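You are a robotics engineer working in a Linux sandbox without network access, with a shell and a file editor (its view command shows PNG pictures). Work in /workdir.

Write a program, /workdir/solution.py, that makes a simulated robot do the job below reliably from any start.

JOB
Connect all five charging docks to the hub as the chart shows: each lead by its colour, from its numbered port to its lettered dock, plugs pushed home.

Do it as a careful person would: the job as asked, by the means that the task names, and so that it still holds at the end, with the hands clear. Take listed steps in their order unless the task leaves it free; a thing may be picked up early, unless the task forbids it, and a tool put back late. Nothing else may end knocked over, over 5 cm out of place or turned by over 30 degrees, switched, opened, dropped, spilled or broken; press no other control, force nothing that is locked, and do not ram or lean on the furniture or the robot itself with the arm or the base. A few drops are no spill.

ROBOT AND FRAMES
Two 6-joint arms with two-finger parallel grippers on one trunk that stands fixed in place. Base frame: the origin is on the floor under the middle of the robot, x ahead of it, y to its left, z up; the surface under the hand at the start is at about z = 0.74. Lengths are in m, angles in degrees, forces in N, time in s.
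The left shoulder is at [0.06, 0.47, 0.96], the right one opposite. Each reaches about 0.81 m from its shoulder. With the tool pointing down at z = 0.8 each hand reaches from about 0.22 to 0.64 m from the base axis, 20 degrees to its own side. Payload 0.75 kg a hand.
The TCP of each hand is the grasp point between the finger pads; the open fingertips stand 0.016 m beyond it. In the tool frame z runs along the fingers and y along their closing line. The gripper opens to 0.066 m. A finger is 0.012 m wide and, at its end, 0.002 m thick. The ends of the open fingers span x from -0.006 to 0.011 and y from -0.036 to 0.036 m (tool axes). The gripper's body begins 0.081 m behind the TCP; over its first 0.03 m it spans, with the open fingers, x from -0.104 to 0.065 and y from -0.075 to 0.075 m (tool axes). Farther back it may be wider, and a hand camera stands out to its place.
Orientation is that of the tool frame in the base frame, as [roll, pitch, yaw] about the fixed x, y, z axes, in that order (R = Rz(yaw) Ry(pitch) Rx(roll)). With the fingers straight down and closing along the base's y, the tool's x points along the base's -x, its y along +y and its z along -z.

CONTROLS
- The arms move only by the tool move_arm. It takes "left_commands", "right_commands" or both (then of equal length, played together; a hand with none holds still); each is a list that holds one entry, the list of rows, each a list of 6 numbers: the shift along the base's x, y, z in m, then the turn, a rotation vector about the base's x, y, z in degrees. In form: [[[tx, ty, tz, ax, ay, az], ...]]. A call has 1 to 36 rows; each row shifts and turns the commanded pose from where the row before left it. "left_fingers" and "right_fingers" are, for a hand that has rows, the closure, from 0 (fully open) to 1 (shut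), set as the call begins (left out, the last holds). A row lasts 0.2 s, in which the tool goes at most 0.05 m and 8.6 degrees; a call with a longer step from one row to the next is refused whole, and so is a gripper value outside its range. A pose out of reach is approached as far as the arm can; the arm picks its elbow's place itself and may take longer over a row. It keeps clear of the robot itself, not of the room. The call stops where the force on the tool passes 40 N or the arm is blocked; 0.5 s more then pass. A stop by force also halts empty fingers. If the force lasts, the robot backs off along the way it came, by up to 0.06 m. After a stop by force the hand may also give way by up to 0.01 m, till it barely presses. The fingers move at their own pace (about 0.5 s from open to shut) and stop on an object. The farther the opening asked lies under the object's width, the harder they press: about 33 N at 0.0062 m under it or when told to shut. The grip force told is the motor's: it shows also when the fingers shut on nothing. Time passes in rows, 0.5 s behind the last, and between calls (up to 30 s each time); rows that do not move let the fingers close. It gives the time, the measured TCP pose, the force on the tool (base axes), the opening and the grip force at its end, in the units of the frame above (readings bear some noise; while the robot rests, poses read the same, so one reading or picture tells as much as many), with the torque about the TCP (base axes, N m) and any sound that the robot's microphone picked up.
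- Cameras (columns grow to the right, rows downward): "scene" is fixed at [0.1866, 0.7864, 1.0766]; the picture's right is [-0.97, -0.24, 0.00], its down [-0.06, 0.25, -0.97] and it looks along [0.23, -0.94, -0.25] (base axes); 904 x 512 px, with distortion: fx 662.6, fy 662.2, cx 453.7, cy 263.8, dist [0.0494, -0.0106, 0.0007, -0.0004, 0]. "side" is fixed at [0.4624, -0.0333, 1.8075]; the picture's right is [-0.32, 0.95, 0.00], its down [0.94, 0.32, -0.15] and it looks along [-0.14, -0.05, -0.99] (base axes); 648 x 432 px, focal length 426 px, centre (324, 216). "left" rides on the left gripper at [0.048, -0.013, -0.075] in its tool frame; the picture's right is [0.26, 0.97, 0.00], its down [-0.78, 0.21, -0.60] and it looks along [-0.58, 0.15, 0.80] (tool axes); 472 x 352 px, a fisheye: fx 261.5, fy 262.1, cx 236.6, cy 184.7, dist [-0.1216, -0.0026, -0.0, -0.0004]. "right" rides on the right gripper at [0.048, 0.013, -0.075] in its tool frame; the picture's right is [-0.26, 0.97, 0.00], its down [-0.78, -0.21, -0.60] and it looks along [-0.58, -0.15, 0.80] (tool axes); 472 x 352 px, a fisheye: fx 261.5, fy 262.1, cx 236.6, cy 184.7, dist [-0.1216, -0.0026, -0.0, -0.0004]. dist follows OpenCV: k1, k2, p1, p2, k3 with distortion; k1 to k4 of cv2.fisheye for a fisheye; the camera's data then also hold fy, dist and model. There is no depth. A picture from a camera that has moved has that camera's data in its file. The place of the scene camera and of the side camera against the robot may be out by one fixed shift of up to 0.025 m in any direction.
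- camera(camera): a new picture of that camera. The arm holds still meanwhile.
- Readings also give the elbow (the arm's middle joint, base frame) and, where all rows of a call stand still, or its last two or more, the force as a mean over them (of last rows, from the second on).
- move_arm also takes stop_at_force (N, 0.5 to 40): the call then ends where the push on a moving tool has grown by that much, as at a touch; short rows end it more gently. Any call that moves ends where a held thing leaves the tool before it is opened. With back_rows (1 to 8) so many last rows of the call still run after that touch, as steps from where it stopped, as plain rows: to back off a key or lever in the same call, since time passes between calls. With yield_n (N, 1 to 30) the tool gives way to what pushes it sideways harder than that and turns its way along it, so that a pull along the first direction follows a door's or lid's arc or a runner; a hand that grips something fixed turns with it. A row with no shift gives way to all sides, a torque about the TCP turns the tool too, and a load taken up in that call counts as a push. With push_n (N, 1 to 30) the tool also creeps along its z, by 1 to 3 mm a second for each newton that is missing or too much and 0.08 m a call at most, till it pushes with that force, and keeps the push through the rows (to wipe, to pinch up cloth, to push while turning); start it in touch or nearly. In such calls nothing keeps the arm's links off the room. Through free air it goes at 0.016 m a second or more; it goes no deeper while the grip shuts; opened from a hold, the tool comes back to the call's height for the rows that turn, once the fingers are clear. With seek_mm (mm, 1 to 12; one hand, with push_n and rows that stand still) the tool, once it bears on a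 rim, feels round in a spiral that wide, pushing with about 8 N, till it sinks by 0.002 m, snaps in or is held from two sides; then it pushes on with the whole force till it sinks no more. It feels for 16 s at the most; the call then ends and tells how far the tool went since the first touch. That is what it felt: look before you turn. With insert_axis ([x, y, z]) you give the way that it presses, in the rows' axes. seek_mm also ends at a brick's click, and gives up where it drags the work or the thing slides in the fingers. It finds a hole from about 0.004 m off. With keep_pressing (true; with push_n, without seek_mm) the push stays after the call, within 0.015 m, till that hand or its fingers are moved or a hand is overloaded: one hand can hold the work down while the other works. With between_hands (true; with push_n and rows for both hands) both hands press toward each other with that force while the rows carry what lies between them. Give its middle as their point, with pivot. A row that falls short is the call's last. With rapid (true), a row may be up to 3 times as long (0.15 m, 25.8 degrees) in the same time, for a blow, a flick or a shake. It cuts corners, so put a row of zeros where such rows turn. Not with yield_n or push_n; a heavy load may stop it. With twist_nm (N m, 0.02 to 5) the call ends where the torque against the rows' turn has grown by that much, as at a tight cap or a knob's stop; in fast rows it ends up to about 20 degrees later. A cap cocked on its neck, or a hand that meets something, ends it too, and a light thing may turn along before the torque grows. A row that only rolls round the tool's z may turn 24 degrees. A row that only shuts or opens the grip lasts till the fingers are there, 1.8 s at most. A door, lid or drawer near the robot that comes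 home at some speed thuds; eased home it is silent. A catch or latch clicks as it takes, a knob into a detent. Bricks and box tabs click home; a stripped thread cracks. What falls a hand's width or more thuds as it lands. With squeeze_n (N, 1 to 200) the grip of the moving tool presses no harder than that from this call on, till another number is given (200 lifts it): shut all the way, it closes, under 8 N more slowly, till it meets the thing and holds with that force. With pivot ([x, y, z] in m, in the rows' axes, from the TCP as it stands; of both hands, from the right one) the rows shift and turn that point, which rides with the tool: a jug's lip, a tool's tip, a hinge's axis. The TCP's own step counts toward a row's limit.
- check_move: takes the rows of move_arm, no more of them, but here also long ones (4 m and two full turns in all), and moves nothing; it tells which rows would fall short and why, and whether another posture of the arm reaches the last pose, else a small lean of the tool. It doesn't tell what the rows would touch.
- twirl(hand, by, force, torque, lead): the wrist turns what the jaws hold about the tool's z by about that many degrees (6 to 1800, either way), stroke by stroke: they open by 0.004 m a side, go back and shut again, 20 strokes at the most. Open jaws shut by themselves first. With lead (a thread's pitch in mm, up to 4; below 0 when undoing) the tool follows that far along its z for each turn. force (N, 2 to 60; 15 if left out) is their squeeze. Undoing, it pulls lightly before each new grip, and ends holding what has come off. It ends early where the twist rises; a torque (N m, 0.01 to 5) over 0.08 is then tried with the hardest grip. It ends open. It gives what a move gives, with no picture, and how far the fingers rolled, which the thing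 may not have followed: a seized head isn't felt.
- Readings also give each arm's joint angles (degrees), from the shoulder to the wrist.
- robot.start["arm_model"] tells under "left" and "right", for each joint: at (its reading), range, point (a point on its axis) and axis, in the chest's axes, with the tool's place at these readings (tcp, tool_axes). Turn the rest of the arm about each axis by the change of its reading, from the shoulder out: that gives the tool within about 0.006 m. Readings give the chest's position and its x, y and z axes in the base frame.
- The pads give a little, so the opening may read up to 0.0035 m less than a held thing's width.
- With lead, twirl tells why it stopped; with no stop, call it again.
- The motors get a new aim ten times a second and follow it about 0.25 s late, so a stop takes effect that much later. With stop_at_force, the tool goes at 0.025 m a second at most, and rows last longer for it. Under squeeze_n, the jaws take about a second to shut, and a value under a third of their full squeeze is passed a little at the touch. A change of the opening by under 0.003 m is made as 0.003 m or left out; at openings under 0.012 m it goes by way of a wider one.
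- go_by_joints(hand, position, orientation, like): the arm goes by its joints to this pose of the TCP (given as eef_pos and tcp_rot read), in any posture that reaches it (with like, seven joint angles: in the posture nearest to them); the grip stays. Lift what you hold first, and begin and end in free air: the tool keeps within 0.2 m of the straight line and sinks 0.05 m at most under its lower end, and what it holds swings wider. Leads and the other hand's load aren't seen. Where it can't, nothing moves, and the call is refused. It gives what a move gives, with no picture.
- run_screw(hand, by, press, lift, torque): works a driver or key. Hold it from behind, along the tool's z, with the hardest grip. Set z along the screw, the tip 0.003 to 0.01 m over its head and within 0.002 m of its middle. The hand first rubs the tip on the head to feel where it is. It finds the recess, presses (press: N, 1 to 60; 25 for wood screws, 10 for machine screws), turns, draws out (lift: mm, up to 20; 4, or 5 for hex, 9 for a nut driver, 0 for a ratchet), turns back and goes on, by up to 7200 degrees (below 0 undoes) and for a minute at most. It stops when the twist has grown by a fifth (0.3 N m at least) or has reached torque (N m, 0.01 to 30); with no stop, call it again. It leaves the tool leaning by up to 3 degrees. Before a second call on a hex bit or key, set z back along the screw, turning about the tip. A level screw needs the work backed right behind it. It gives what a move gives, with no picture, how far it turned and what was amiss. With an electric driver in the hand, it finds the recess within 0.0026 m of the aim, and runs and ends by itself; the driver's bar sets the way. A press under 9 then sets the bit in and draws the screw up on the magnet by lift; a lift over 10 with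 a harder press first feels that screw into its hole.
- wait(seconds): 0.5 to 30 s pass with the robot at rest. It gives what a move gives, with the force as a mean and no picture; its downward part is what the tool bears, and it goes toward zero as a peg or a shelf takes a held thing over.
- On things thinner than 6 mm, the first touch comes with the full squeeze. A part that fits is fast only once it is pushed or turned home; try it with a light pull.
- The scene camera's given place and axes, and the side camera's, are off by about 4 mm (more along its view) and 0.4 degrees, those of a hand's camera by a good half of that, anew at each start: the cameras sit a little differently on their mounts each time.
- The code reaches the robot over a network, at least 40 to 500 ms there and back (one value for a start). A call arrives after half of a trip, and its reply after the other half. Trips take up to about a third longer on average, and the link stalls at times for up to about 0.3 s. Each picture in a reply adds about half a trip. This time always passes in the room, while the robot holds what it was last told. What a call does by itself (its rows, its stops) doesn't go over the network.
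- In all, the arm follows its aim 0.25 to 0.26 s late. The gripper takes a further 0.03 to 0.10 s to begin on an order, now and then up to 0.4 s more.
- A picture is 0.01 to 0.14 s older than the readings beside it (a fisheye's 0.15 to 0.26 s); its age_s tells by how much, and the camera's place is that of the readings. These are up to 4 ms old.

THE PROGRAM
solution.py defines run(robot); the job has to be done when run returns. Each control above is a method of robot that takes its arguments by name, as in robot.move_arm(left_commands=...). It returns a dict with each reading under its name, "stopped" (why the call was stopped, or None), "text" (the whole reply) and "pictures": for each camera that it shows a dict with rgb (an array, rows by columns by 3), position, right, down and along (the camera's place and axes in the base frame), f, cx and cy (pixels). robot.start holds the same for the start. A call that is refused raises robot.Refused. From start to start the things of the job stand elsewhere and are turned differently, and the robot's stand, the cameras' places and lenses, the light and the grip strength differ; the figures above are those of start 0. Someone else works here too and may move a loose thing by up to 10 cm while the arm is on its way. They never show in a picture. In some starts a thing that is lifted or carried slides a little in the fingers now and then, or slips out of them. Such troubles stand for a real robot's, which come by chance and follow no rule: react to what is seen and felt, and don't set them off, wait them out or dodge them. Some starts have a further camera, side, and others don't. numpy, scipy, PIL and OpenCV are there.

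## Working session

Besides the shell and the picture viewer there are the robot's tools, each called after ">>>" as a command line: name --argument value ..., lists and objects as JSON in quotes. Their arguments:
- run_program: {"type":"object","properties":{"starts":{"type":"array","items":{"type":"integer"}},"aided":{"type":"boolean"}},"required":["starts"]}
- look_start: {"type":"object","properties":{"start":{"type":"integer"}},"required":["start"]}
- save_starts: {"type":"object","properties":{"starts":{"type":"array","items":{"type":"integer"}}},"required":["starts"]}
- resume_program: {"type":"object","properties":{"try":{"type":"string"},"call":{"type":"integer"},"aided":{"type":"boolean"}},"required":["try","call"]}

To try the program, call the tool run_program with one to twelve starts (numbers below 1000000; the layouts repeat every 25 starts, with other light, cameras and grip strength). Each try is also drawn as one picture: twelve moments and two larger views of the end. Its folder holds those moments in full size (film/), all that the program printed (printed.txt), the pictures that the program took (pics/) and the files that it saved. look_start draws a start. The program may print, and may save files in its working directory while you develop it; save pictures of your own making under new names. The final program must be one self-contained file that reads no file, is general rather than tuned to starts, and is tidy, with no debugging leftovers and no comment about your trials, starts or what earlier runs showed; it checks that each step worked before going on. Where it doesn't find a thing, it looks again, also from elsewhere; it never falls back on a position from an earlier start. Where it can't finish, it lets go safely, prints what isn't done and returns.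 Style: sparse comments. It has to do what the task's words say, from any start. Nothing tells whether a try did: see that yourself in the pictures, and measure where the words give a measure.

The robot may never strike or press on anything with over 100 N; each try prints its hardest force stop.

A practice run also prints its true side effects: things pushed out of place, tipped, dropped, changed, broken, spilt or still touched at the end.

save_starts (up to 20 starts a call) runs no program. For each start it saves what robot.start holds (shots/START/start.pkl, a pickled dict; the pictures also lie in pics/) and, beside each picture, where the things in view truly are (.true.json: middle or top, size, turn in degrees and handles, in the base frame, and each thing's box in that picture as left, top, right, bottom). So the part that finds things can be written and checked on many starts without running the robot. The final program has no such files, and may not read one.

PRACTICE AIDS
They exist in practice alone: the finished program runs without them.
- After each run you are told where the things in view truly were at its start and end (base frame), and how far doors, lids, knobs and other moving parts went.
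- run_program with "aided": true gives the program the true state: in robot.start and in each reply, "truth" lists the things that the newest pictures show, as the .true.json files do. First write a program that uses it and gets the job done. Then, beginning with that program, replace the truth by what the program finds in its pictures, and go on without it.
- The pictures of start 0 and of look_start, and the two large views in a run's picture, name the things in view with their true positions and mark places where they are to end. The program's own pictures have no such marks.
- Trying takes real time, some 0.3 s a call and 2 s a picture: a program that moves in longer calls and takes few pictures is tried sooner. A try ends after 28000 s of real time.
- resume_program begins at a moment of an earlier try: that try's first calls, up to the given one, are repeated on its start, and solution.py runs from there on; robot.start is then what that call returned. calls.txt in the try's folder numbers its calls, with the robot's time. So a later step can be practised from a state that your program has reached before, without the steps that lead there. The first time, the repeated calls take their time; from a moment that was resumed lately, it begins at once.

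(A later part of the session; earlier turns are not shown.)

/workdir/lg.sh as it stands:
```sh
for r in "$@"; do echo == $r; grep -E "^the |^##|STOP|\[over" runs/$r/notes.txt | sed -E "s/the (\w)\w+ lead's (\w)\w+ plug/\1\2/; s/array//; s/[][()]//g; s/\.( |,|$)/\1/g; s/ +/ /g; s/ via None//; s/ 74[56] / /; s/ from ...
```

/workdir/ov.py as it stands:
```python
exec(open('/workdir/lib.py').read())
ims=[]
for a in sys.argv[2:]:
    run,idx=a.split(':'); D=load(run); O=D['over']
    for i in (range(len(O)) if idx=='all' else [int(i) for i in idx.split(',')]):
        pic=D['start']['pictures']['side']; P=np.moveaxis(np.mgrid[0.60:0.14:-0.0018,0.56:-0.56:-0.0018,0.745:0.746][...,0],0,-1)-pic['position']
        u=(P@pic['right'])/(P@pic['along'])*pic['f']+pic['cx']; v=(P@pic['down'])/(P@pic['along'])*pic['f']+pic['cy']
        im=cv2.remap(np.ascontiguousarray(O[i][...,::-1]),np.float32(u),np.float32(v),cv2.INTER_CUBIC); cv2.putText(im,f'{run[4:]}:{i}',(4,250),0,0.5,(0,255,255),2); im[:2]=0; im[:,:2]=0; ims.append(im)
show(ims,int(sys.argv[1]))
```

View /workdir/v/b.png

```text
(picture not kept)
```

```bash
cd /workdir; cat src/h_hand.py
```

```text
# ---------------------------------------------------------------- handling one plug

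PAD = np.array([3.5, 0, 10]) * MM
PITCHES = np.radians([22, 28, 34, 15, 40, 8, 0, 46]).tolist()


def grasp_pose(shape, lying, pitch):
    """The tool's pose with the pads on the middle of a lying plug and the fingertips on the table."""
    pad, corner = transform(tool_pose((0, 0, 0), 0, pitch), [PAD, TIP_NEAR * MM])
    return lying @ tool_pose((-pad[0], 0, -corner[2] - shape.lift), 0, pitch)


def backed(tool, back, up):
    yaw = facing(tool)
    return shifted(tool, (-back * np.cos(yaw), -back * np.sin(yaw), up))


def easiest(errands, ease):
    """The errand that is easiest both to take up and by the given measure; None if none can be done."""
    rated = [(min(errand.ease, ease(errand)), errand) for errand in errands]
    rated = [(min(value, 0.45) - 1.3 * abs(errand.pitch - PITCHES[0]), errand) for value, errand in rated if value > 0.1]
    return max(rated, key=lambda pair: pair[0])[1] if rated else None


class Errand:
    """One arm takes one plug from the table, and plugs it in or lays it down elsewhere."""
    HOVER = 0.025, 0.06
    MARGIN, TIGHT_MARGIN = 15 * MM, 9 * MM

    def __init__(self, work, arm, plug, pitch):
        self.work, self.arm, self.plug, self.pitch = work, arm, plug, pitch
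        self.bench, self.shape = work.bench, plug.shape
        self.origin = self.taken = self.grasp = None
        self.ease = 1

    def tool_on(self, lying):
        return grasp_pose(self.shape, lying, self.pitch)

    def ease_at(self, lying, berth=2.5 * MM):
        """The arm's leeway for taking the plug up there; -1 if the hand has no room."""
        tool = self.tool_on(lying)
        leeway = self.work.leeway(self.arm, tool, backed(tool, *self.HOVER))
        poses = [backed(tool, back, up) for back, up in ((0, 0), (0, 0.02), self.HOVER) if leeway > -0.3]
        return leeway if all(self.work.clearance(pose, self.shape.width + self.TIGHT_MARGIN) > berth for pose in poses) else -1

    def ease_in(self):
        deep, home, back = (self.tool_on(self.work.seated(self.plug, depth)) for depth in (0.012, None, -0.03))
        return self.work.leeway(self.arm, deep, back) + 0.1 if self.work.clearance(home, self.shape.width, False) > 3 * MM else -1

    def clutter(self, lying):
        return sum(self.work.clutter(colour, lying) for colour in TINTS if colour != self.plug.colour)

    def opening(self, lying):
        partner = self.plug.partner.seen
        cramped = (self.clutter(lying) > 10 or partner and np.linalg.norm(partner.place - lying[:3, 3]) < 0.04
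                   or self.work.clearance(self.tool_on(lying), self.shape.width + self.MARGIN) < 3 * MM)
        return self.shape.width + (self.TIGHT_MARGIN if cramped else self.MARGIN)

    def locate(self, lying, back, up):
        """Looks at the lying plug from above the fingers' place on it, and gives its pose."""
        if self.ease_at(lying, 0.5 * MM) < -0.2:
            raise Moved(f"{self.plug} has to be taken another way")
        before = self.plug.seen
        plan = self.work.scan(self.arm, backed(self.tool_on(lying), back, up), self.opening(lying))
        seen = self.plug.seen
        if plan.neutral is None or not seen or np.linalg.norm(seen.place - before.place) > 0.025:
            raise Moved(f"{self.plug} is not where it was")
        fits = [fit_plug(plan.view, plan.neutral, self.plug.colour, self.plug.kind,
                         self.shape.lying(*seen.place[:2], heading(seen.pose), roll * DEG),
                         [3 * MM, 3 * MM, 1.5 * MM, (2 + abs(roll) / 3) * DEG, 2 * DEG, 6 * DEG])
                for roll in ((0, -25, 25) if self.plug.kind == "flat" else (0,))]
        pose, share = max(fits, key=lambda fit: fit[1] + (0.25 if self.plug.colour == "white" else 0.1) * (fit is fits[0]))
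        roll = 0 if pose is fits[0][0] else np.arcsin(pose[2, 1])
        note("  locate", seen.kind, f"score {seen.score:.2f} det {seen.detail:.1f} share {share:.2f} clutter {self.clutter(pose):.0f}", pose[:3, 3] * 1000, heading(pose) / DEG, "roll", roll / DEG, "moved", (pose[:3, 3] - before.place) * 1000)  # dev
        mark(plan.view, self.plug, pose)  # dev
        if seen is before and share < 0.5:
            self.plug.seen = None
            raise Moved(f"{self.plug} does not show from close by")
        return self.shape.lying(*pose[:2, 3], heading(pose), roll) if share > 0.4 else seen.pose

    def take(self):
        lying = self.locate(self.locate(self.plug.seen.pose, *self.HOVER), 0, 0.018)
        note("  cover", f"{self.work.cover(self.plug, lying):.0f}")  # dev
        if self.work.cover(self.plug, lying) > 18 and not self.plug.covered and self.plug.tugs < 4:
            self.plug.covered = True
            raise Moved(f"a cable lies across {self.plug}")
        tool = self.tool_on(lying)
        tool = shifted(tool, abs(tool[2, 1]) * (self.arm.width - 0.8 * self.shape.width) / 2 * Z)
        self.come_down(tool)
        self.close_on(lying)
        self.origin, self.plug.seen = lying, None
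        self.work.move(self.arm, backed(tool, 0.004, 0.012), backed(tool, 0.02, 0.045), step=0.02, still=1)
        self.inspect()

    def come_down(self, tool):
        """Sets the fingertips lightly on the table, once more if they slide off their place."""
        for again in (False, True):
            if again:
                self.work.move(self.arm, shifted(tool, 18 * MM * Z), step=0.012, still=1)
            self.work.move(self.arm, shifted(tool, 7 * MM * Z), step=0.008)
            self.work.creep(self.arm, shifted(tool, -1.5 * MM * Z), 3, free=False)
            note("  down", twist(tool, self.bench.true(self.arm))[:3] * 1000, self.arm.force)  # dev
            if self.bench.true(self.arm)[2, 3] - tool[2, 3] > 4.5 * MM:
                raise Trouble(f"the fingers have come down on something beside {self.plug}")
            if self.arm.force[2] > 9:
                self.arm.relieve((self.arm.force[2] - 5) * Z)
                note("  eased", twist(tool, self.bench.true(self.arm))[:3] * 1000, self.arm.force)  # dev
            if np.linalg.norm(twist(tool, self.bench.true(self.arm))[:3]) < 5 * MM:
                return

    def close_on(self, lying):
        tool, ahead = self.bench.true(self.arm), lying[:3, 0]
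        ideal = grasp_pose(self.shape, np.eye(4), np.arcsin(tool[:3, 2] @ ahead))
        along = (lying[:3, 3] - tool[:3, 3]) @ ahead + ideal[0, 3]
        self.taken = self.grasp = inverse(ideal) @ frame(along * X)
        self.arm.grip(0)
        if not self.holds():
            self.grasp = None
            raise Trouble(f"the grip on {self.plug} is not right ({self.arm.width / MM:.1f} mm)")

    def holds(self):
        return abs(self.arm.width - (self.shape.width - 1.2 * MM)) < 1.4 * MM

    def inspect(self):
        """Finds by a picture how the plug sits between the fingers."""
        if not self.holds():
            raise Trouble(f"{self.plug} has slipped from the fingers")
        view = self.work.look(self.arm, [transform(self.grasp, body) for body in self.shape.bodies + [self.shape.stub]])
        tool = self.bench.true(self.arm)
        view.free[view.cover([transform(tool @ self.grasp, self.shape.rear)], 4)] = 1

        def fit(start, spread, reaches):
            return fit_plug(view, self.work.neutral[self.arm], self.plug.colour, self.plug.kind, tool @ self.taken,
                            np.multiply(spread, [MM] * 3 + [DEG] * 3), tool @ start, reaches)

        pose, share = fit(self.grasp, (1.5, 0.3, 0.4, 1, 1.2, 1), (5, 3, 2, 2))
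        if share < 0.6:
            starts = [self.grasp @ frame((x * MM, 0, z * MM)) for x in (-4, 0, 4) for z in (-3, 0, 3)]
            fits = [fit(start, (4, 0.4, 3, 1, 8, 1.5), (7, 5, 3, 2, 2)) for start in starts]
            slid, better = max(((slid, better - self.unlikely(inverse(tool) @ slid)) for slid, better in fits), key=lambda f: f[1])
            note("  wide", f"{share:.2f} {better:.2f}", twist(np.eye(4), inverse(tool @ self.taken) @ slid) / ([MM] * 3 + [DEG] * 3))  # dev
            if better > share + 0.15:
                pose, share, self.taken = slid, better, inverse(tool) @ slid
        note("  inspect", f"share {share:.2f}", twist(np.eye(4), inverse(tool @ self.taken) @ pose) / ([MM] * 3 + [DEG] * 3), f"w {self.arm.width * 1000:.1f}")  # dev
        mark(view, self.plug, pose)  # dev
        if share < 0.25:
            raise Trouble(f"{self.plug} does not show between the fingers")
        self.grasp = inverse(tool) @ pose

    def unlikely(self, grasp):
        """White hardly stands out from a dock, so a fit that has such a plug tipped or risen counts for less."""
        change = inverse(self.grasp) @ grasp
        return (self.plug.colour == "white") * (abs(change[2, 0]) / (25 * DEG) + max(0, change[2, 3]) / (30 * MM))

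    def tool_for(self, pose):
        """The tool's pose that gives the held plug this place and direction."""
        tool = pose @ inverse(self.grasp)
        if self.plug.kind == "round":
            tool = pose @ frame(turn=rot(-np.arcsin(tool[2, 1]) * X)) @ inverse(self.grasp)
        return tool

    def tip(self, q=None):
        """Where the held plug's tip is from the mouth of its socket."""
        tool = self.bench.tool(self.arm, self.arm.q if q is None else q)[0]
        return transform(tool @ self.grasp, self.shape.tip) - self.work.socket(self.plug)

    def at(self, depth, aside):
        return self.tool_for(shifted(self.work.seated(self.plug, depth), aside * (0, 1, 1)))

    def approach(self, depth, aside):
        """A pose on the way in, which slants so that the shoulder keeps turning."""
        return self.at(depth, aside + 0.2 * (depth + 2 * MM) * self.arm.sign * Y)

    def next_aim(self, touches):
        """The likeliest place of the socket, given where the tip has met the housing and where it has entered."""
        grid = np.mgrid[:1, -6:6.1:0.25, -6:6.1:0.25].reshape(3, -1).T * MM
        belief = (1 + ((grid[:, 1:] / (1.0 * MM, 1.2 * MM)) ** 2).sum(1) / 4) ** -3
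        for q, entered in touches:
            near = ramp(np.linalg.norm((grid - self.tip(q))[:, 1:] / (1.2, 1), axis=1), 1.4 * MM, 0.6 * MM)
            belief *= 0.1 + near if entered else 1.07 - near
        return grid[blur(belief.reshape(49, 49), 3).argmax()]

    def push_in(self, aside, entered=False):
        """Presses ahead, lightly at first and firmly once the tip has entered; tells whether it has.

        The hand tends to rise under the push, which would tip the plug between the fingers, so it also bears down.
        """
        tips = []
        self.arm.heard.discard("snap")
        for push in (4, 12, 17, 21, 24, 27, 30, 32):
            tip = self.tip()
            level = tips[min(1, len(tips) - 1)] if tips else tip
            down = self.shape.rise * (push - 4) + 2.5 * np.clip((tip - level)[2] / MM, -2, 2)
            line = (0, tip[1], level[2]) if entered else aside
            pose, ahead = (self.bench.reading_for(self.arm, self.at(tip[0] + on, np.array(line))) for on in (0, 5 * MM))
            self.arm.press(pose, push * unit(ahead[:3, 3] - pose[:3, 3]) - down * Z)
            note("    push", push, self.tip() * 1000, self.arm.force, "SNAP" * ("snap" in self.arm.heard), (self.arm.stopped or "")[:60])  # dev
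            tips.append(self.tip())
            advance = tips[-1][0] - tips[0][0]
            entered = entered or advance > 0.8 * MM or (push > 4 and tips[-1][0] > 3 * MM)
            if "snap" in self.arm.heard or self.arm.stopped or not self.holds() or tips[-1][0] > self.shape.travel + 6 * MM:
                break
            if not entered and (push > 12 or push == 12 and advance < 0.3 * MM):
                break
        return entered

    def insert(self):
        touches, aside, jams = [], np.zeros(3), 0
        stretched = ramp(self.arm.chain.stretch(self.at(0, aside)), 0.53, 0.56)
        lead = np.array([0, 0.9 * stretched * self.arm.sign, 0.5]) * MM
        for _ in range(8):
            if self.work.leeway(self.arm, self.at(0, aside)) < -0.3:
                raise Trouble(f"{self.plug} sits askew between the fingers")
            if not touches:
                self.work.travel(self.arm, self.approach(-0.028, 3 * MM * Z))
                self.inspect()
            self.work.move(self.arm, self.approach(-0.012, aside + lead), step=0.008, still=1)
            self.inspect()
            aside = self.next_aim(touches)
            for depth in (-8, -4):
                self.work.creep(self.arm, self.approach(depth * MM, aside + lead))
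            note("   aim", aside * 1000, "tip", self.tip() * 1000, "lead", lead * 1000, stretched)  # dev
            if np.linalg.norm((self.tip() - aside)[1:]) > 8 * MM:
                raise Trouble(f"something holds {self.plug} back")
            self.work.creep(self.arm, self.approach(2 * MM, aside + lead), 3, free=False)
            note("   touch", self.tip() * 1000)  # dev
            touch, miss = self.arm.q, (self.tip() - aside) * (0, 1, 1)
            entered = self.push_in(aside + lead / 2)
            here = self.tip()
            if "snap" in self.arm.heard or not self.holds():
                return self.finish()
            touches.append((touch, entered))
            jams += entered
            lead = np.clip(lead - 0.35 * np.clip(miss, -2 * MM, 2 * MM), -2.5 * MM, 2.5 * MM)
            aside = self.next_aim(touches)
            self.work.move(self.arm, self.at(-0.004, here), self.approach(-0.022, aside), step=0.012, free=False)
            if jams > 2 or entered and abs(here[2] - self.tip(touch)[2]) > 3 * MM:
                break
        raise Trouble(f"{self.plug} does not go into its socket")

    def finish(self):
        """Eases off, lets go and looks whether the plug has stayed home."""
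        self.work.creep(self.arm, self.bench.true(self.arm), free=False)
        note("   home", self.tip() * 1000, self.arm.force)  # dev
        self.plug.home = True
        self.let_go(self.TIGHT_MARGIN)
        gap = self.work.gap(self.work.scan(self.arm).view, self.plug)
        self.plug.doubted = gap is None or gap > 2.2 * MM

    def push_home(self, gap):
        """Takes hold of a plug that stands out of its socket and presses it in."""
        standing = shifted(self.work.seated(self.plug), -gap * X)
        tool = self.tool_on(standing)
        self.work.move(self.arm, backed(tool, 0.004, 0.016), opening=self.shape.width + self.TIGHT_MARGIN)
        self.work.move(self.arm, backed(tool, 0.002, 0.005), step=0.008)
        self.work.creep(self.arm, tool, free=False)
        self.close_on(standing)
        self.push_in(self.tip(), entered=True)
        self.finish()

    def let_go(self, margin):
        self.arm.grip(self.shape.width + margin)
        self.grasp, tool = None, self.bench.true(self.arm)
        self.work.move(self.arm, backed(tool, 0.004, 0.016), backed(tool, 0.02, 0.05), step=0.015, still=1, free=False)

    def lay(self, lying):
        tool = self.tool_on(lying)
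        self.work.travel(self.arm, shifted(tool, 0.03 * Z))
        self.work.look(self.arm, [transform(self.grasp, body) for body in self.shape.bodies + [self.shape.stub]])
        if not self.holds():
            raise Trouble(f"{self.plug} has slipped from the fingers")
        lowest = min(transform(tool, TIP_NEAR * MM)[2], transform(tool @ self.grasp, self.shape.grip)[:, 2].min())
        self.work.move(self.arm, shifted(tool, (TABLE + 0.5 * MM - lowest) * Z), step=0.012, free=False)
        self.let_go(self.MARGIN)
        self.plug.last = lying
        self.work.scan(self.arm)


class Tug(Errand):
    """An errand that takes a plug by its cable, where the fingers cannot get at the plug itself, and draws it out."""
    GRIPS = [(0.027, 0), (0.04, 0), (0.04, -25), (0.04, 25), (0.06, 0), (0.085, 0)]

    def __init__(self, work, arm, plug, pitch, length, skew):
        super().__init__(work, arm, plug, pitch)
        self.length, self.skew = length, skew * DEG
        self.follow(plug.seen.pose)

    def follow(self, lying):
        """Finds the place on the cable that the fingers are to take."""
        self.hold = inverse(lying) @ self.work.trail(self.plug, lying, self.length) @ frame(turn=rot(self.skew * Z))

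    def tool_on(self, lying):
        return super().tool_on(self.shape.lying(*(lying @ self.hold)[:2, 3], heading(lying @ self.hold)))

    def ease_in(self):
        return -1

    def opening(self, lying):
        return Arm.OPEN if self.work.clearance(backed(self.tool_on(lying), *self.HOVER), Arm.OPEN) > 8 * MM else 0.035

    def holds(self):
        return 1 * MM < self.arm.width < 9 * MM

    def take(self):
        lying = self.locate(self.plug.seen.pose, *self.HOVER)
        self.follow(lying)
        if self.ease_at(lying, 0.5 * MM) < -0.2 or self.work.snags(self.plug, lying @ self.hold) > 60:
            raise Moved(f"{self.plug} has to be taken another way")
        tool = self.tool_on(lying)
        self.plug.tugs += 1
        self.work.move(self.arm, backed(tool, 0, 0.018), opening=17 * MM)
        self.come_down(tool)
        self.arm.grip(0)
        note("  tug", self.length, self.skew / DEG, f"w {self.arm.width * 1000:.1f}")  # dev
        if not self.holds():
            raise Trouble(f"the grip on the cable of {self.plug} is not right")
        self.grasp, self.origin, self.plug.seen = inverse(tool) @ lying, lying, None
        self.work.move(self.arm, backed(tool, 0.004, 0.004), backed(tool, 0.04, 0.006), backed(tool, 0.045, 0.04), step=0.012)
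```

```bash
cd /workdir; bash lg.sh 023_start118 | head -48; python3 ov.py 5 023_start118:all
```

```text
== 023_start118

rf 2 L22 474 133 4 via 362.1, 213.2, 42 @0
rr A L15 485 45 0 via 302.1, 203.3, -34 @1
yf 1 L22 486 89 -3 @2
yr C L28 472 1 -5 via 322.1, -46.3, -70 @3
wf 5 R22 469 -98 -4 via 442.1, -146.4, 0 @4
yr C R22 324 -46 -72 @5
wf 5 R22 447 -148 -13 via 322.1, 23.9, 52 @6
wr E R22 466 -186 0 via 322.1, -56 , 0 @7
wf 5 L28 314 12 36 @8
br B R22 384 -193 -11 via 402.1, -295.9, 0 @9
bf 4 R8 398 -104 -8 via 302.1, -255.9, 29 @10
wr E R22 350 -69 -69 @11
rf 2 L22 363 213 43
## rf has to be taken another way
rf 2 L15 358 218 -33 @12
gf 3 L15 468 303 -28 via 442.1, 394.1, 0 @13
gr D L0 426 224 -31 via 302.1, 374.2, -50
## a cable lies across gr
gr D lefttug 0 425 224 -28 via 302.1, 374.1, -50 @14
## rr cannot be taken up
gr D L0 324 380 -23 via 322.1, 104.2, -56 @15
gf 3 L15 441 391 -9 @16
gr D L34 323 108 -77 via 322.1, -155.7, -70 @17
gr D R22 324 -152 -95 @18
bf 4 R8 302 -255 27 via 322.1, -5.7, 44 @19
br B R15 393 -297 24 via 297.1, -75.8, 0 @20
bf 4 L22 317 -6 8 @21
br B L22 296 -75 5 @22
rr A R0 331 -116 -143 via 322.1, 34.2, -45
## rr has to be taken another way
rr A righttug 0 334 -115 -133 via 322.1, 14.2, -45 @23
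rr A L22 326 1 -53
## a cable lies across rr
rr A lefttug 22 327 -1 -56 via 322.1, 104.3, -70 @24
## not done: rr is not home
## calls 824 time 1207.5 cpu 149.5
```

View /workdir/v/b.png

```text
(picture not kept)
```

```bash
cd /workdir; cat src/g_place.py
```

```text
# ---------------------------------------------------------------- what is where

class Plug:
    PATIENCE = 8

    def __init__(self, colour, kind):
        self.colour, self.kind, self.shape = colour, kind, SHAPES[kind]
        self.partner = self.part = self.offset = self.label = self.seen = self.last = None
        self.home = self.doubted = self.covered = False
        self.failures, self.asides, self.tugs, self.tried = 0, 0, 0, []

    @property
    def given_up(self):
        return self.failures >= self.PATIENCE

    def __str__(self):
        return f"the {self.colour} lead's {self.kind} plug"


def hull_points(corners, count):
    """Points along all lines between the corners."""
    shares = np.linspace(0, 1, count)[:, None]
    return np.concatenate([a + shares * (b - a) for k, a in enumerate(corners) for b in corners[:k]])


class Workplace:
    """Keeps track of the hub, the docks, the plugs and the cables, and moves the arms between them."""
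    CRUISE = 0.825
    BODY = np.mgrid[-104:66:13, -75:76:12.5, -81:-112:-30].reshape(3, -1).T * MM

    def __init__(self, robot):
        self.arms = [Arm(robot, side) for side in ("left", "right")]
        self.bench = Bench(self.arms)
        self.plugs = [Plug(colour, kind) for colour in TINTS for kind in SHAPES]
        for index, plug in enumerate(self.plugs):
            plug.partner = self.plugs[index ^ 1]
        self.cables = {colour: np.zeros(Plan.GRID.shape[:2], np.float32) for colour in TINTS}
        self.sharpness = np.full(Plan.GRID.shape[:2], 2.2, np.float32)
        self.neutral, self.unseen, self.parked = {}, set(self.arms), set()

    def socket(self, plug):
        return self.bench.places()[plug.part] + plug.offset

    def seated(self, plug, depth=None):
        """The plug's pose when it is home, or with its tip that deep in its socket."""
        return frame(self.socket(plug) + (plug.shape.travel if depth is None else depth) * X - plug.shape.tip)

    def pose_of(self, plug):
        """Where a plug is, or else where it most likely is."""
        if plug.home:
            return self.seated(plug)
        known = [pose for pose in (plug.last, plug.partner.last) if pose is not None]
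        return known[0] if known else self.seated(plug, -0.1)

    def standing(self):
        return self.bench.bodies() + [transform(self.seated(plug), body) for plug in self.plugs if plug.home
                                      for body in plug.shape.bodies]

    def clearance(self, tool, width, plugs=True):
        """The hand's distance from the hub, the docks, the plugs in them and the chart behind."""
        points = np.concatenate([transform(tool, self.BODY)] + [hull_points(side, 8) for side in fingers(tool, width)[:2]])
        bodies = self.standing() if plugs else self.bench.bodies()
        outside = [np.maximum(np.maximum(body.min(0) - points, points - body.max(0)), 0) for body in bodies]
        return min(np.linalg.norm(outside, axis=2).min(), self.bench.front() + 0.11 - points[:, 0].max())

    def leeway(self, arm, *poses):
        """How easily the arm truly takes these poses, up to 1; below 0 it cannot."""
        if max(arm.chain.stretch(pose) for pose in poses) > Chain.REACH + 0.03:
            return -1
        return min([arm.chain.leeway(self.bench.reading_for(arm, pose), arm.rest) for pose in poses] + [1])

    def move(self, arm, *poses, **options):
        self.parked.discard(arm)
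        arm.move(*[self.bench.reading_for(arm, pose) for pose in poses], **options)

    def creep(self, arm, pose, rows=2, free=True):
        arm.creep(self.bench.reading_for(arm, pose), rows, free)

    def travel(self, arm, pose, opening=None):
        """Goes to a pose over everything that lies on the table, with the other arm out of the way."""
        for other in self.arms:
            if other is not arm and other not in self.parked:
                self.park(other)
        self.fly(arm, pose, opening)

    def fly(self, arm, pose, opening=None):
        now, way = self.bench.true(arm), []
        change = twist(now, pose)
        if np.linalg.norm(change[:2]) > 0.03 or np.linalg.norm(change[3:]) > 15 * DEG:
            way = [shifted(end, (min(0, self.bench.front() - 0.06 - end[0, 3]) if self.bench.parts else 0, 0,
                                 max(0, self.CRUISE - end[2, 3]))) for end in (now, pose)]
            if arm.flipped:
                self.move(arm, way[0], shifted(way[0], 0.08 * Z), free=False)
                arm.unflip()
            way[1:1] = arm.chain.stages(*way, arm.rest)
            way = [end for end in way if min(np.linalg.norm(twist(end, other)[:3]) for other in (now, pose)) > 3 * MM]
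        self.move(arm, *way, pose, opening=opening, still=1)

    def park(self, arm):
        self.fly(arm, tool_pose((0.33, 0.38 * arm.sign, 0.98), 0, 5 * DEG), Arm.OPEN)
        self.parked.add(arm)

    def look(self, arm, held=None):
        """A picture that corrects the hand's pose; held is what hides part of it, in the tool's frame."""
        view = arm.view()
        self.bench.advance(view)
        free = view.free
        if held:
            view.free = free * ~view.cover([transform(self.bench.true(arm), body) for body in held], 3)
        if not self.bench.parts:
            self.bench.find_hub(view)
        else:
            self.bench.track(view, tries=4000 if arm in self.unseen else 1000)
        if view.tracked:
            self.unseen.discard(arm)
        view.free = free
        keep(self, view)  # dev
        return view

    def chart_table(self, view):
        """Notes the cables and the loose plugs that a view shows, and gives its plan."""
        plan = Plan(view, self.bench.front(), self.standing())
        if plan.neutral is not None:
            self.neutral[view.arm] = plan.neutral
        clear = plan.valid & (plan.detail > self.sharpness)
        self.sharpness[clear] = np.minimum(plan.detail[clear], 3.2)
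        for colour, layer in plan.colours.items():
            self.cables[colour][clear] = layer[clear]
            self.note_plugs(plan, colour)
        return plan

    def note_plugs(self, plan, colour):
        loose = [plug for plug in self.plugs if plug.colour == colour and not plug.home]
        fresh = [new for new in (plan.plugs(colour) if loose else []) if not self.in_socket(new, plan.view)]
        trust = {new: new.trust for new in fresh}
        for old in [plug.seen for plug in loose if plug.seen and not plan.overlooks(plug.seen)]:
            same = [new for new in fresh if np.linalg.norm(new.place - old.place) < 0.02]
            if not same:
                trust[old] = old.trust * (0.55 if any(new.kind == old.kind for new in fresh) else 0.97)
            elif same[0].trust < 0.7 * old.trust:
                trust.pop(same[0], None)
                trust[old] = old.trust
        for plug in loose:
            plug.seen = None
        for sighting in sorted(trust, key=trust.get, reverse=True)[:len(loose)]:
            plug = min((plug for plug in loose if not plug.seen), key=lambda plug: plug.kind != sighting.kind)
            plug.seen, plug.last = sighting, sighting.pose

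    def in_socket(self, sighting, view):
        """Whether what seems to lie on the table is a plug that is home."""
        sight = unit(sighting.place - view.eye)
        return any(np.linalg.norm(np.cross(self.seated(plug)[:3, 3] - view.eye, sight)) < 0.02
                   for plug in self.plugs if plug.home and plug.colour == sighting.colour)

    def scan(self, arm, pose=None, opening=None):
        if pose is not None:
            self.travel(arm, pose, opening)
        plan = self.chart_table(self.look(arm))
        for plug in self.plugs:
            if plug.home and plan.view.tracked and self.colouring(plan.view, plug) < 0.25:
                plug.doubted = True
        return plan

    def colouring(self, view, plug):
        """How much of its colour shows where a plug is when home; 1 if that place is not in plain sight."""
        top = transform(self.seated(plug), np.mgrid[-12:9:2, -3:4:3, 3:4].reshape(3, -1).T * MM)
        if np.linalg.norm(top[0] - view.eye) > 0.2 or not view.shows(top).all():
            return 1
        return likeness(sample(view.rgb, view.project(top)), self.neutral[view.arm], plug.colour).mean()

    def gap(self, view, plug):
        """How far a plug stands out from being home; None if it does not show at its socket."""
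        spread = [3 * MM, 0.7 * MM, 0.5 * MM, 1 * DEG, 1.5 * DEG, 1.5 * DEG]
        fits = [fit_plug(view, self.neutral[view.arm], plug.colour, plug.kind, shifted(self.seated(plug), -out * MM * X),
                         spread, reaches=(4, 3, 2, 2)) for out in (0, 3.5, 7)]
        pose, share = max(fits, key=lambda fit: fit[1])
        note("  gap", plug.colour, plug.kind, f"share {share:.2f} colour {self.colouring(view, plug):.2f}", (pose - self.seated(plug))[:3, 3] * 1000)  # dev
        mark(view, plug, pose)  # dev
        return self.seated(plug)[0, 3] - pose[0, 3] if share > 0.35 else None

    def clutter(self, colour, lying, half=20):
        """Square millimetres of a lead on a lying plug or where the fingers come down beside it."""
        points = transform(lying, np.mgrid[-12:13, -half:half + 1, :1].reshape(3, -1).T * MM)
        return float(sample(self.cables[colour], Plan.cells(points)).sum())

    def cover(self, plug, lying):
        """Square millimetres of cable that lie on a plug, or that its own lead has where the fingers come down."""
        cells = np.mgrid[-13:17, -19:20, :1].reshape(3, -1).T * MM
        beside, cells = np.abs(cells[:, 1]) - plug.shape.width / 2, Plan.cells(transform(lying, cells))
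        return sum(sample(layer, cells[beside > 5 * MM if colour == plug.colour else beside < -2.5 * MM]).sum()
                   for colour, layer in self.cables.items())

    def snags(self, plug, pose):
        """Square millimetres of other leads between the fingers when they come down on a plug's cable."""
        cells = Plan.cells(transform(pose, np.mgrid[-8:9, -10:11, :1].reshape(3, -1).T * MM))
        return sum(sample(layer, cells).sum() for colour, layer in self.cables.items() if colour != plug.colour)

    def trail(self, plug, lying, length):
        """The pose of a plug's cable at this length from the plug's middle."""
        pose, ahead = lying @ frame(-0.023 * X), np.mgrid[-13:-3:2, -1:2, :1].reshape(3, -1).T * MM
        count = max(1, round((length - 0.023) / 0.005))
        for _ in range(count):
            bends = [pose @ frame(turn=rot(bend * DEG * Z)) for bend in (0, -6, 6, -12, 12)]
            pose = max(bends, key=lambda bend: sample(self.cables[plug.colour], Plan.cells(transform(bend, ahead))).sum())
            pose = pose @ frame((0.023 - length) / count * X)
        return pose

    def survey(self):
        """Finds the hub and the docks, reads their labels and the chart, and gives each plug its socket."""
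        for arm in self.arms:
            self.park(arm)
            arm.mount = fit_mount(arm.picture(), arm.nominal)
        views, chart = [], None
        for ahead, aside, rise in ((0, 0, 0), (0.03, 0.06, -0.03), (-0.02, -0.05, 0.02), (0.05, 0.12, -0.05)):
            for arm in self.arms:
                for x, y, z, pitch in ((0.33, 0.06, 0.93, 35), (0.38, 0.05, 0.95, 70), (0.31, 0.05, 0.93, 20),
                                       (0.33, 0.22, 0.93, 25), (0.33, 0.38, 0.93, 20)):
                    if pitch > 60 and (chart or not self.bench.parts):
                        continue
                    self.travel(arm, tool_pose((x + ahead, (y + aside) * arm.sign, z + rise), 0, pitch * DEG))
                    view = self.look(arm)
                    if pitch > 60:
                        chart = read_chart(view, self.bench.front() + 0.135)
                    elif view.tracked:
                        self.bench.find_docks(view)
                        views.append(view)
                    if pitch < 60 and arm not in self.unseen:
                        self.chart_table(view)
            sockets = self.name_sockets(views)
            if chart and sockets:
                for plug in self.plugs:
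                    plug.label = chart[plug.colour][plug.kind == Dock.KIND]
                    plug.part, plug.offset = sockets[plug.label]
                return
        raise Trouble("the hub, the docks and the chart could not all be made out")

    def name_sockets(self, views):
        """For each label its part and the socket's place on that; None while that is in doubt.

        A dock whose label fits no letter is forgotten, so that it is looked for anew.
        """
        scores, sockets = {}, {}
        for index, (part, place) in enumerate(zip(self.bench.parts, self.bench.places())):
            for number, socket in enumerate(part.SOCKETS):
                seen = [label for view in views for label in label_scores(view, part, place + socket)]
                weights = [rows * max(fit.max(), 0.01) ** 3 for fit, rows in seen]
                scores[index, number] = np.average([fit for fit, _ in seen], 0, weights) if seen else np.zeros(len(part.LABELS))
        note("labels", np.array([np.sort(s)[-2:] * 100 for s in scores.values()]).round().ravel())  # dev
        wrong = [index for (index, _), fit in scores.items() if self.bench.parts[index] is Dock and fit.max() < 0.62]
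        for index in wrong[::-1]:
            self.bench.drop(index)
        if wrong or len(self.bench.parts) <= len(Dock.LABELS):
            return None
        for part in (Hub, Dock):
            keys = [key for key in scores if self.bench.parts[key[0]] is part]
            names = assignment(np.array([scores[key] for key in keys]))
            if names is None:
                return None
            sockets.update({part.LABELS[name]: (index, part.SOCKETS[number]) for (index, number), name in zip(keys, names)})
        return sockets
```

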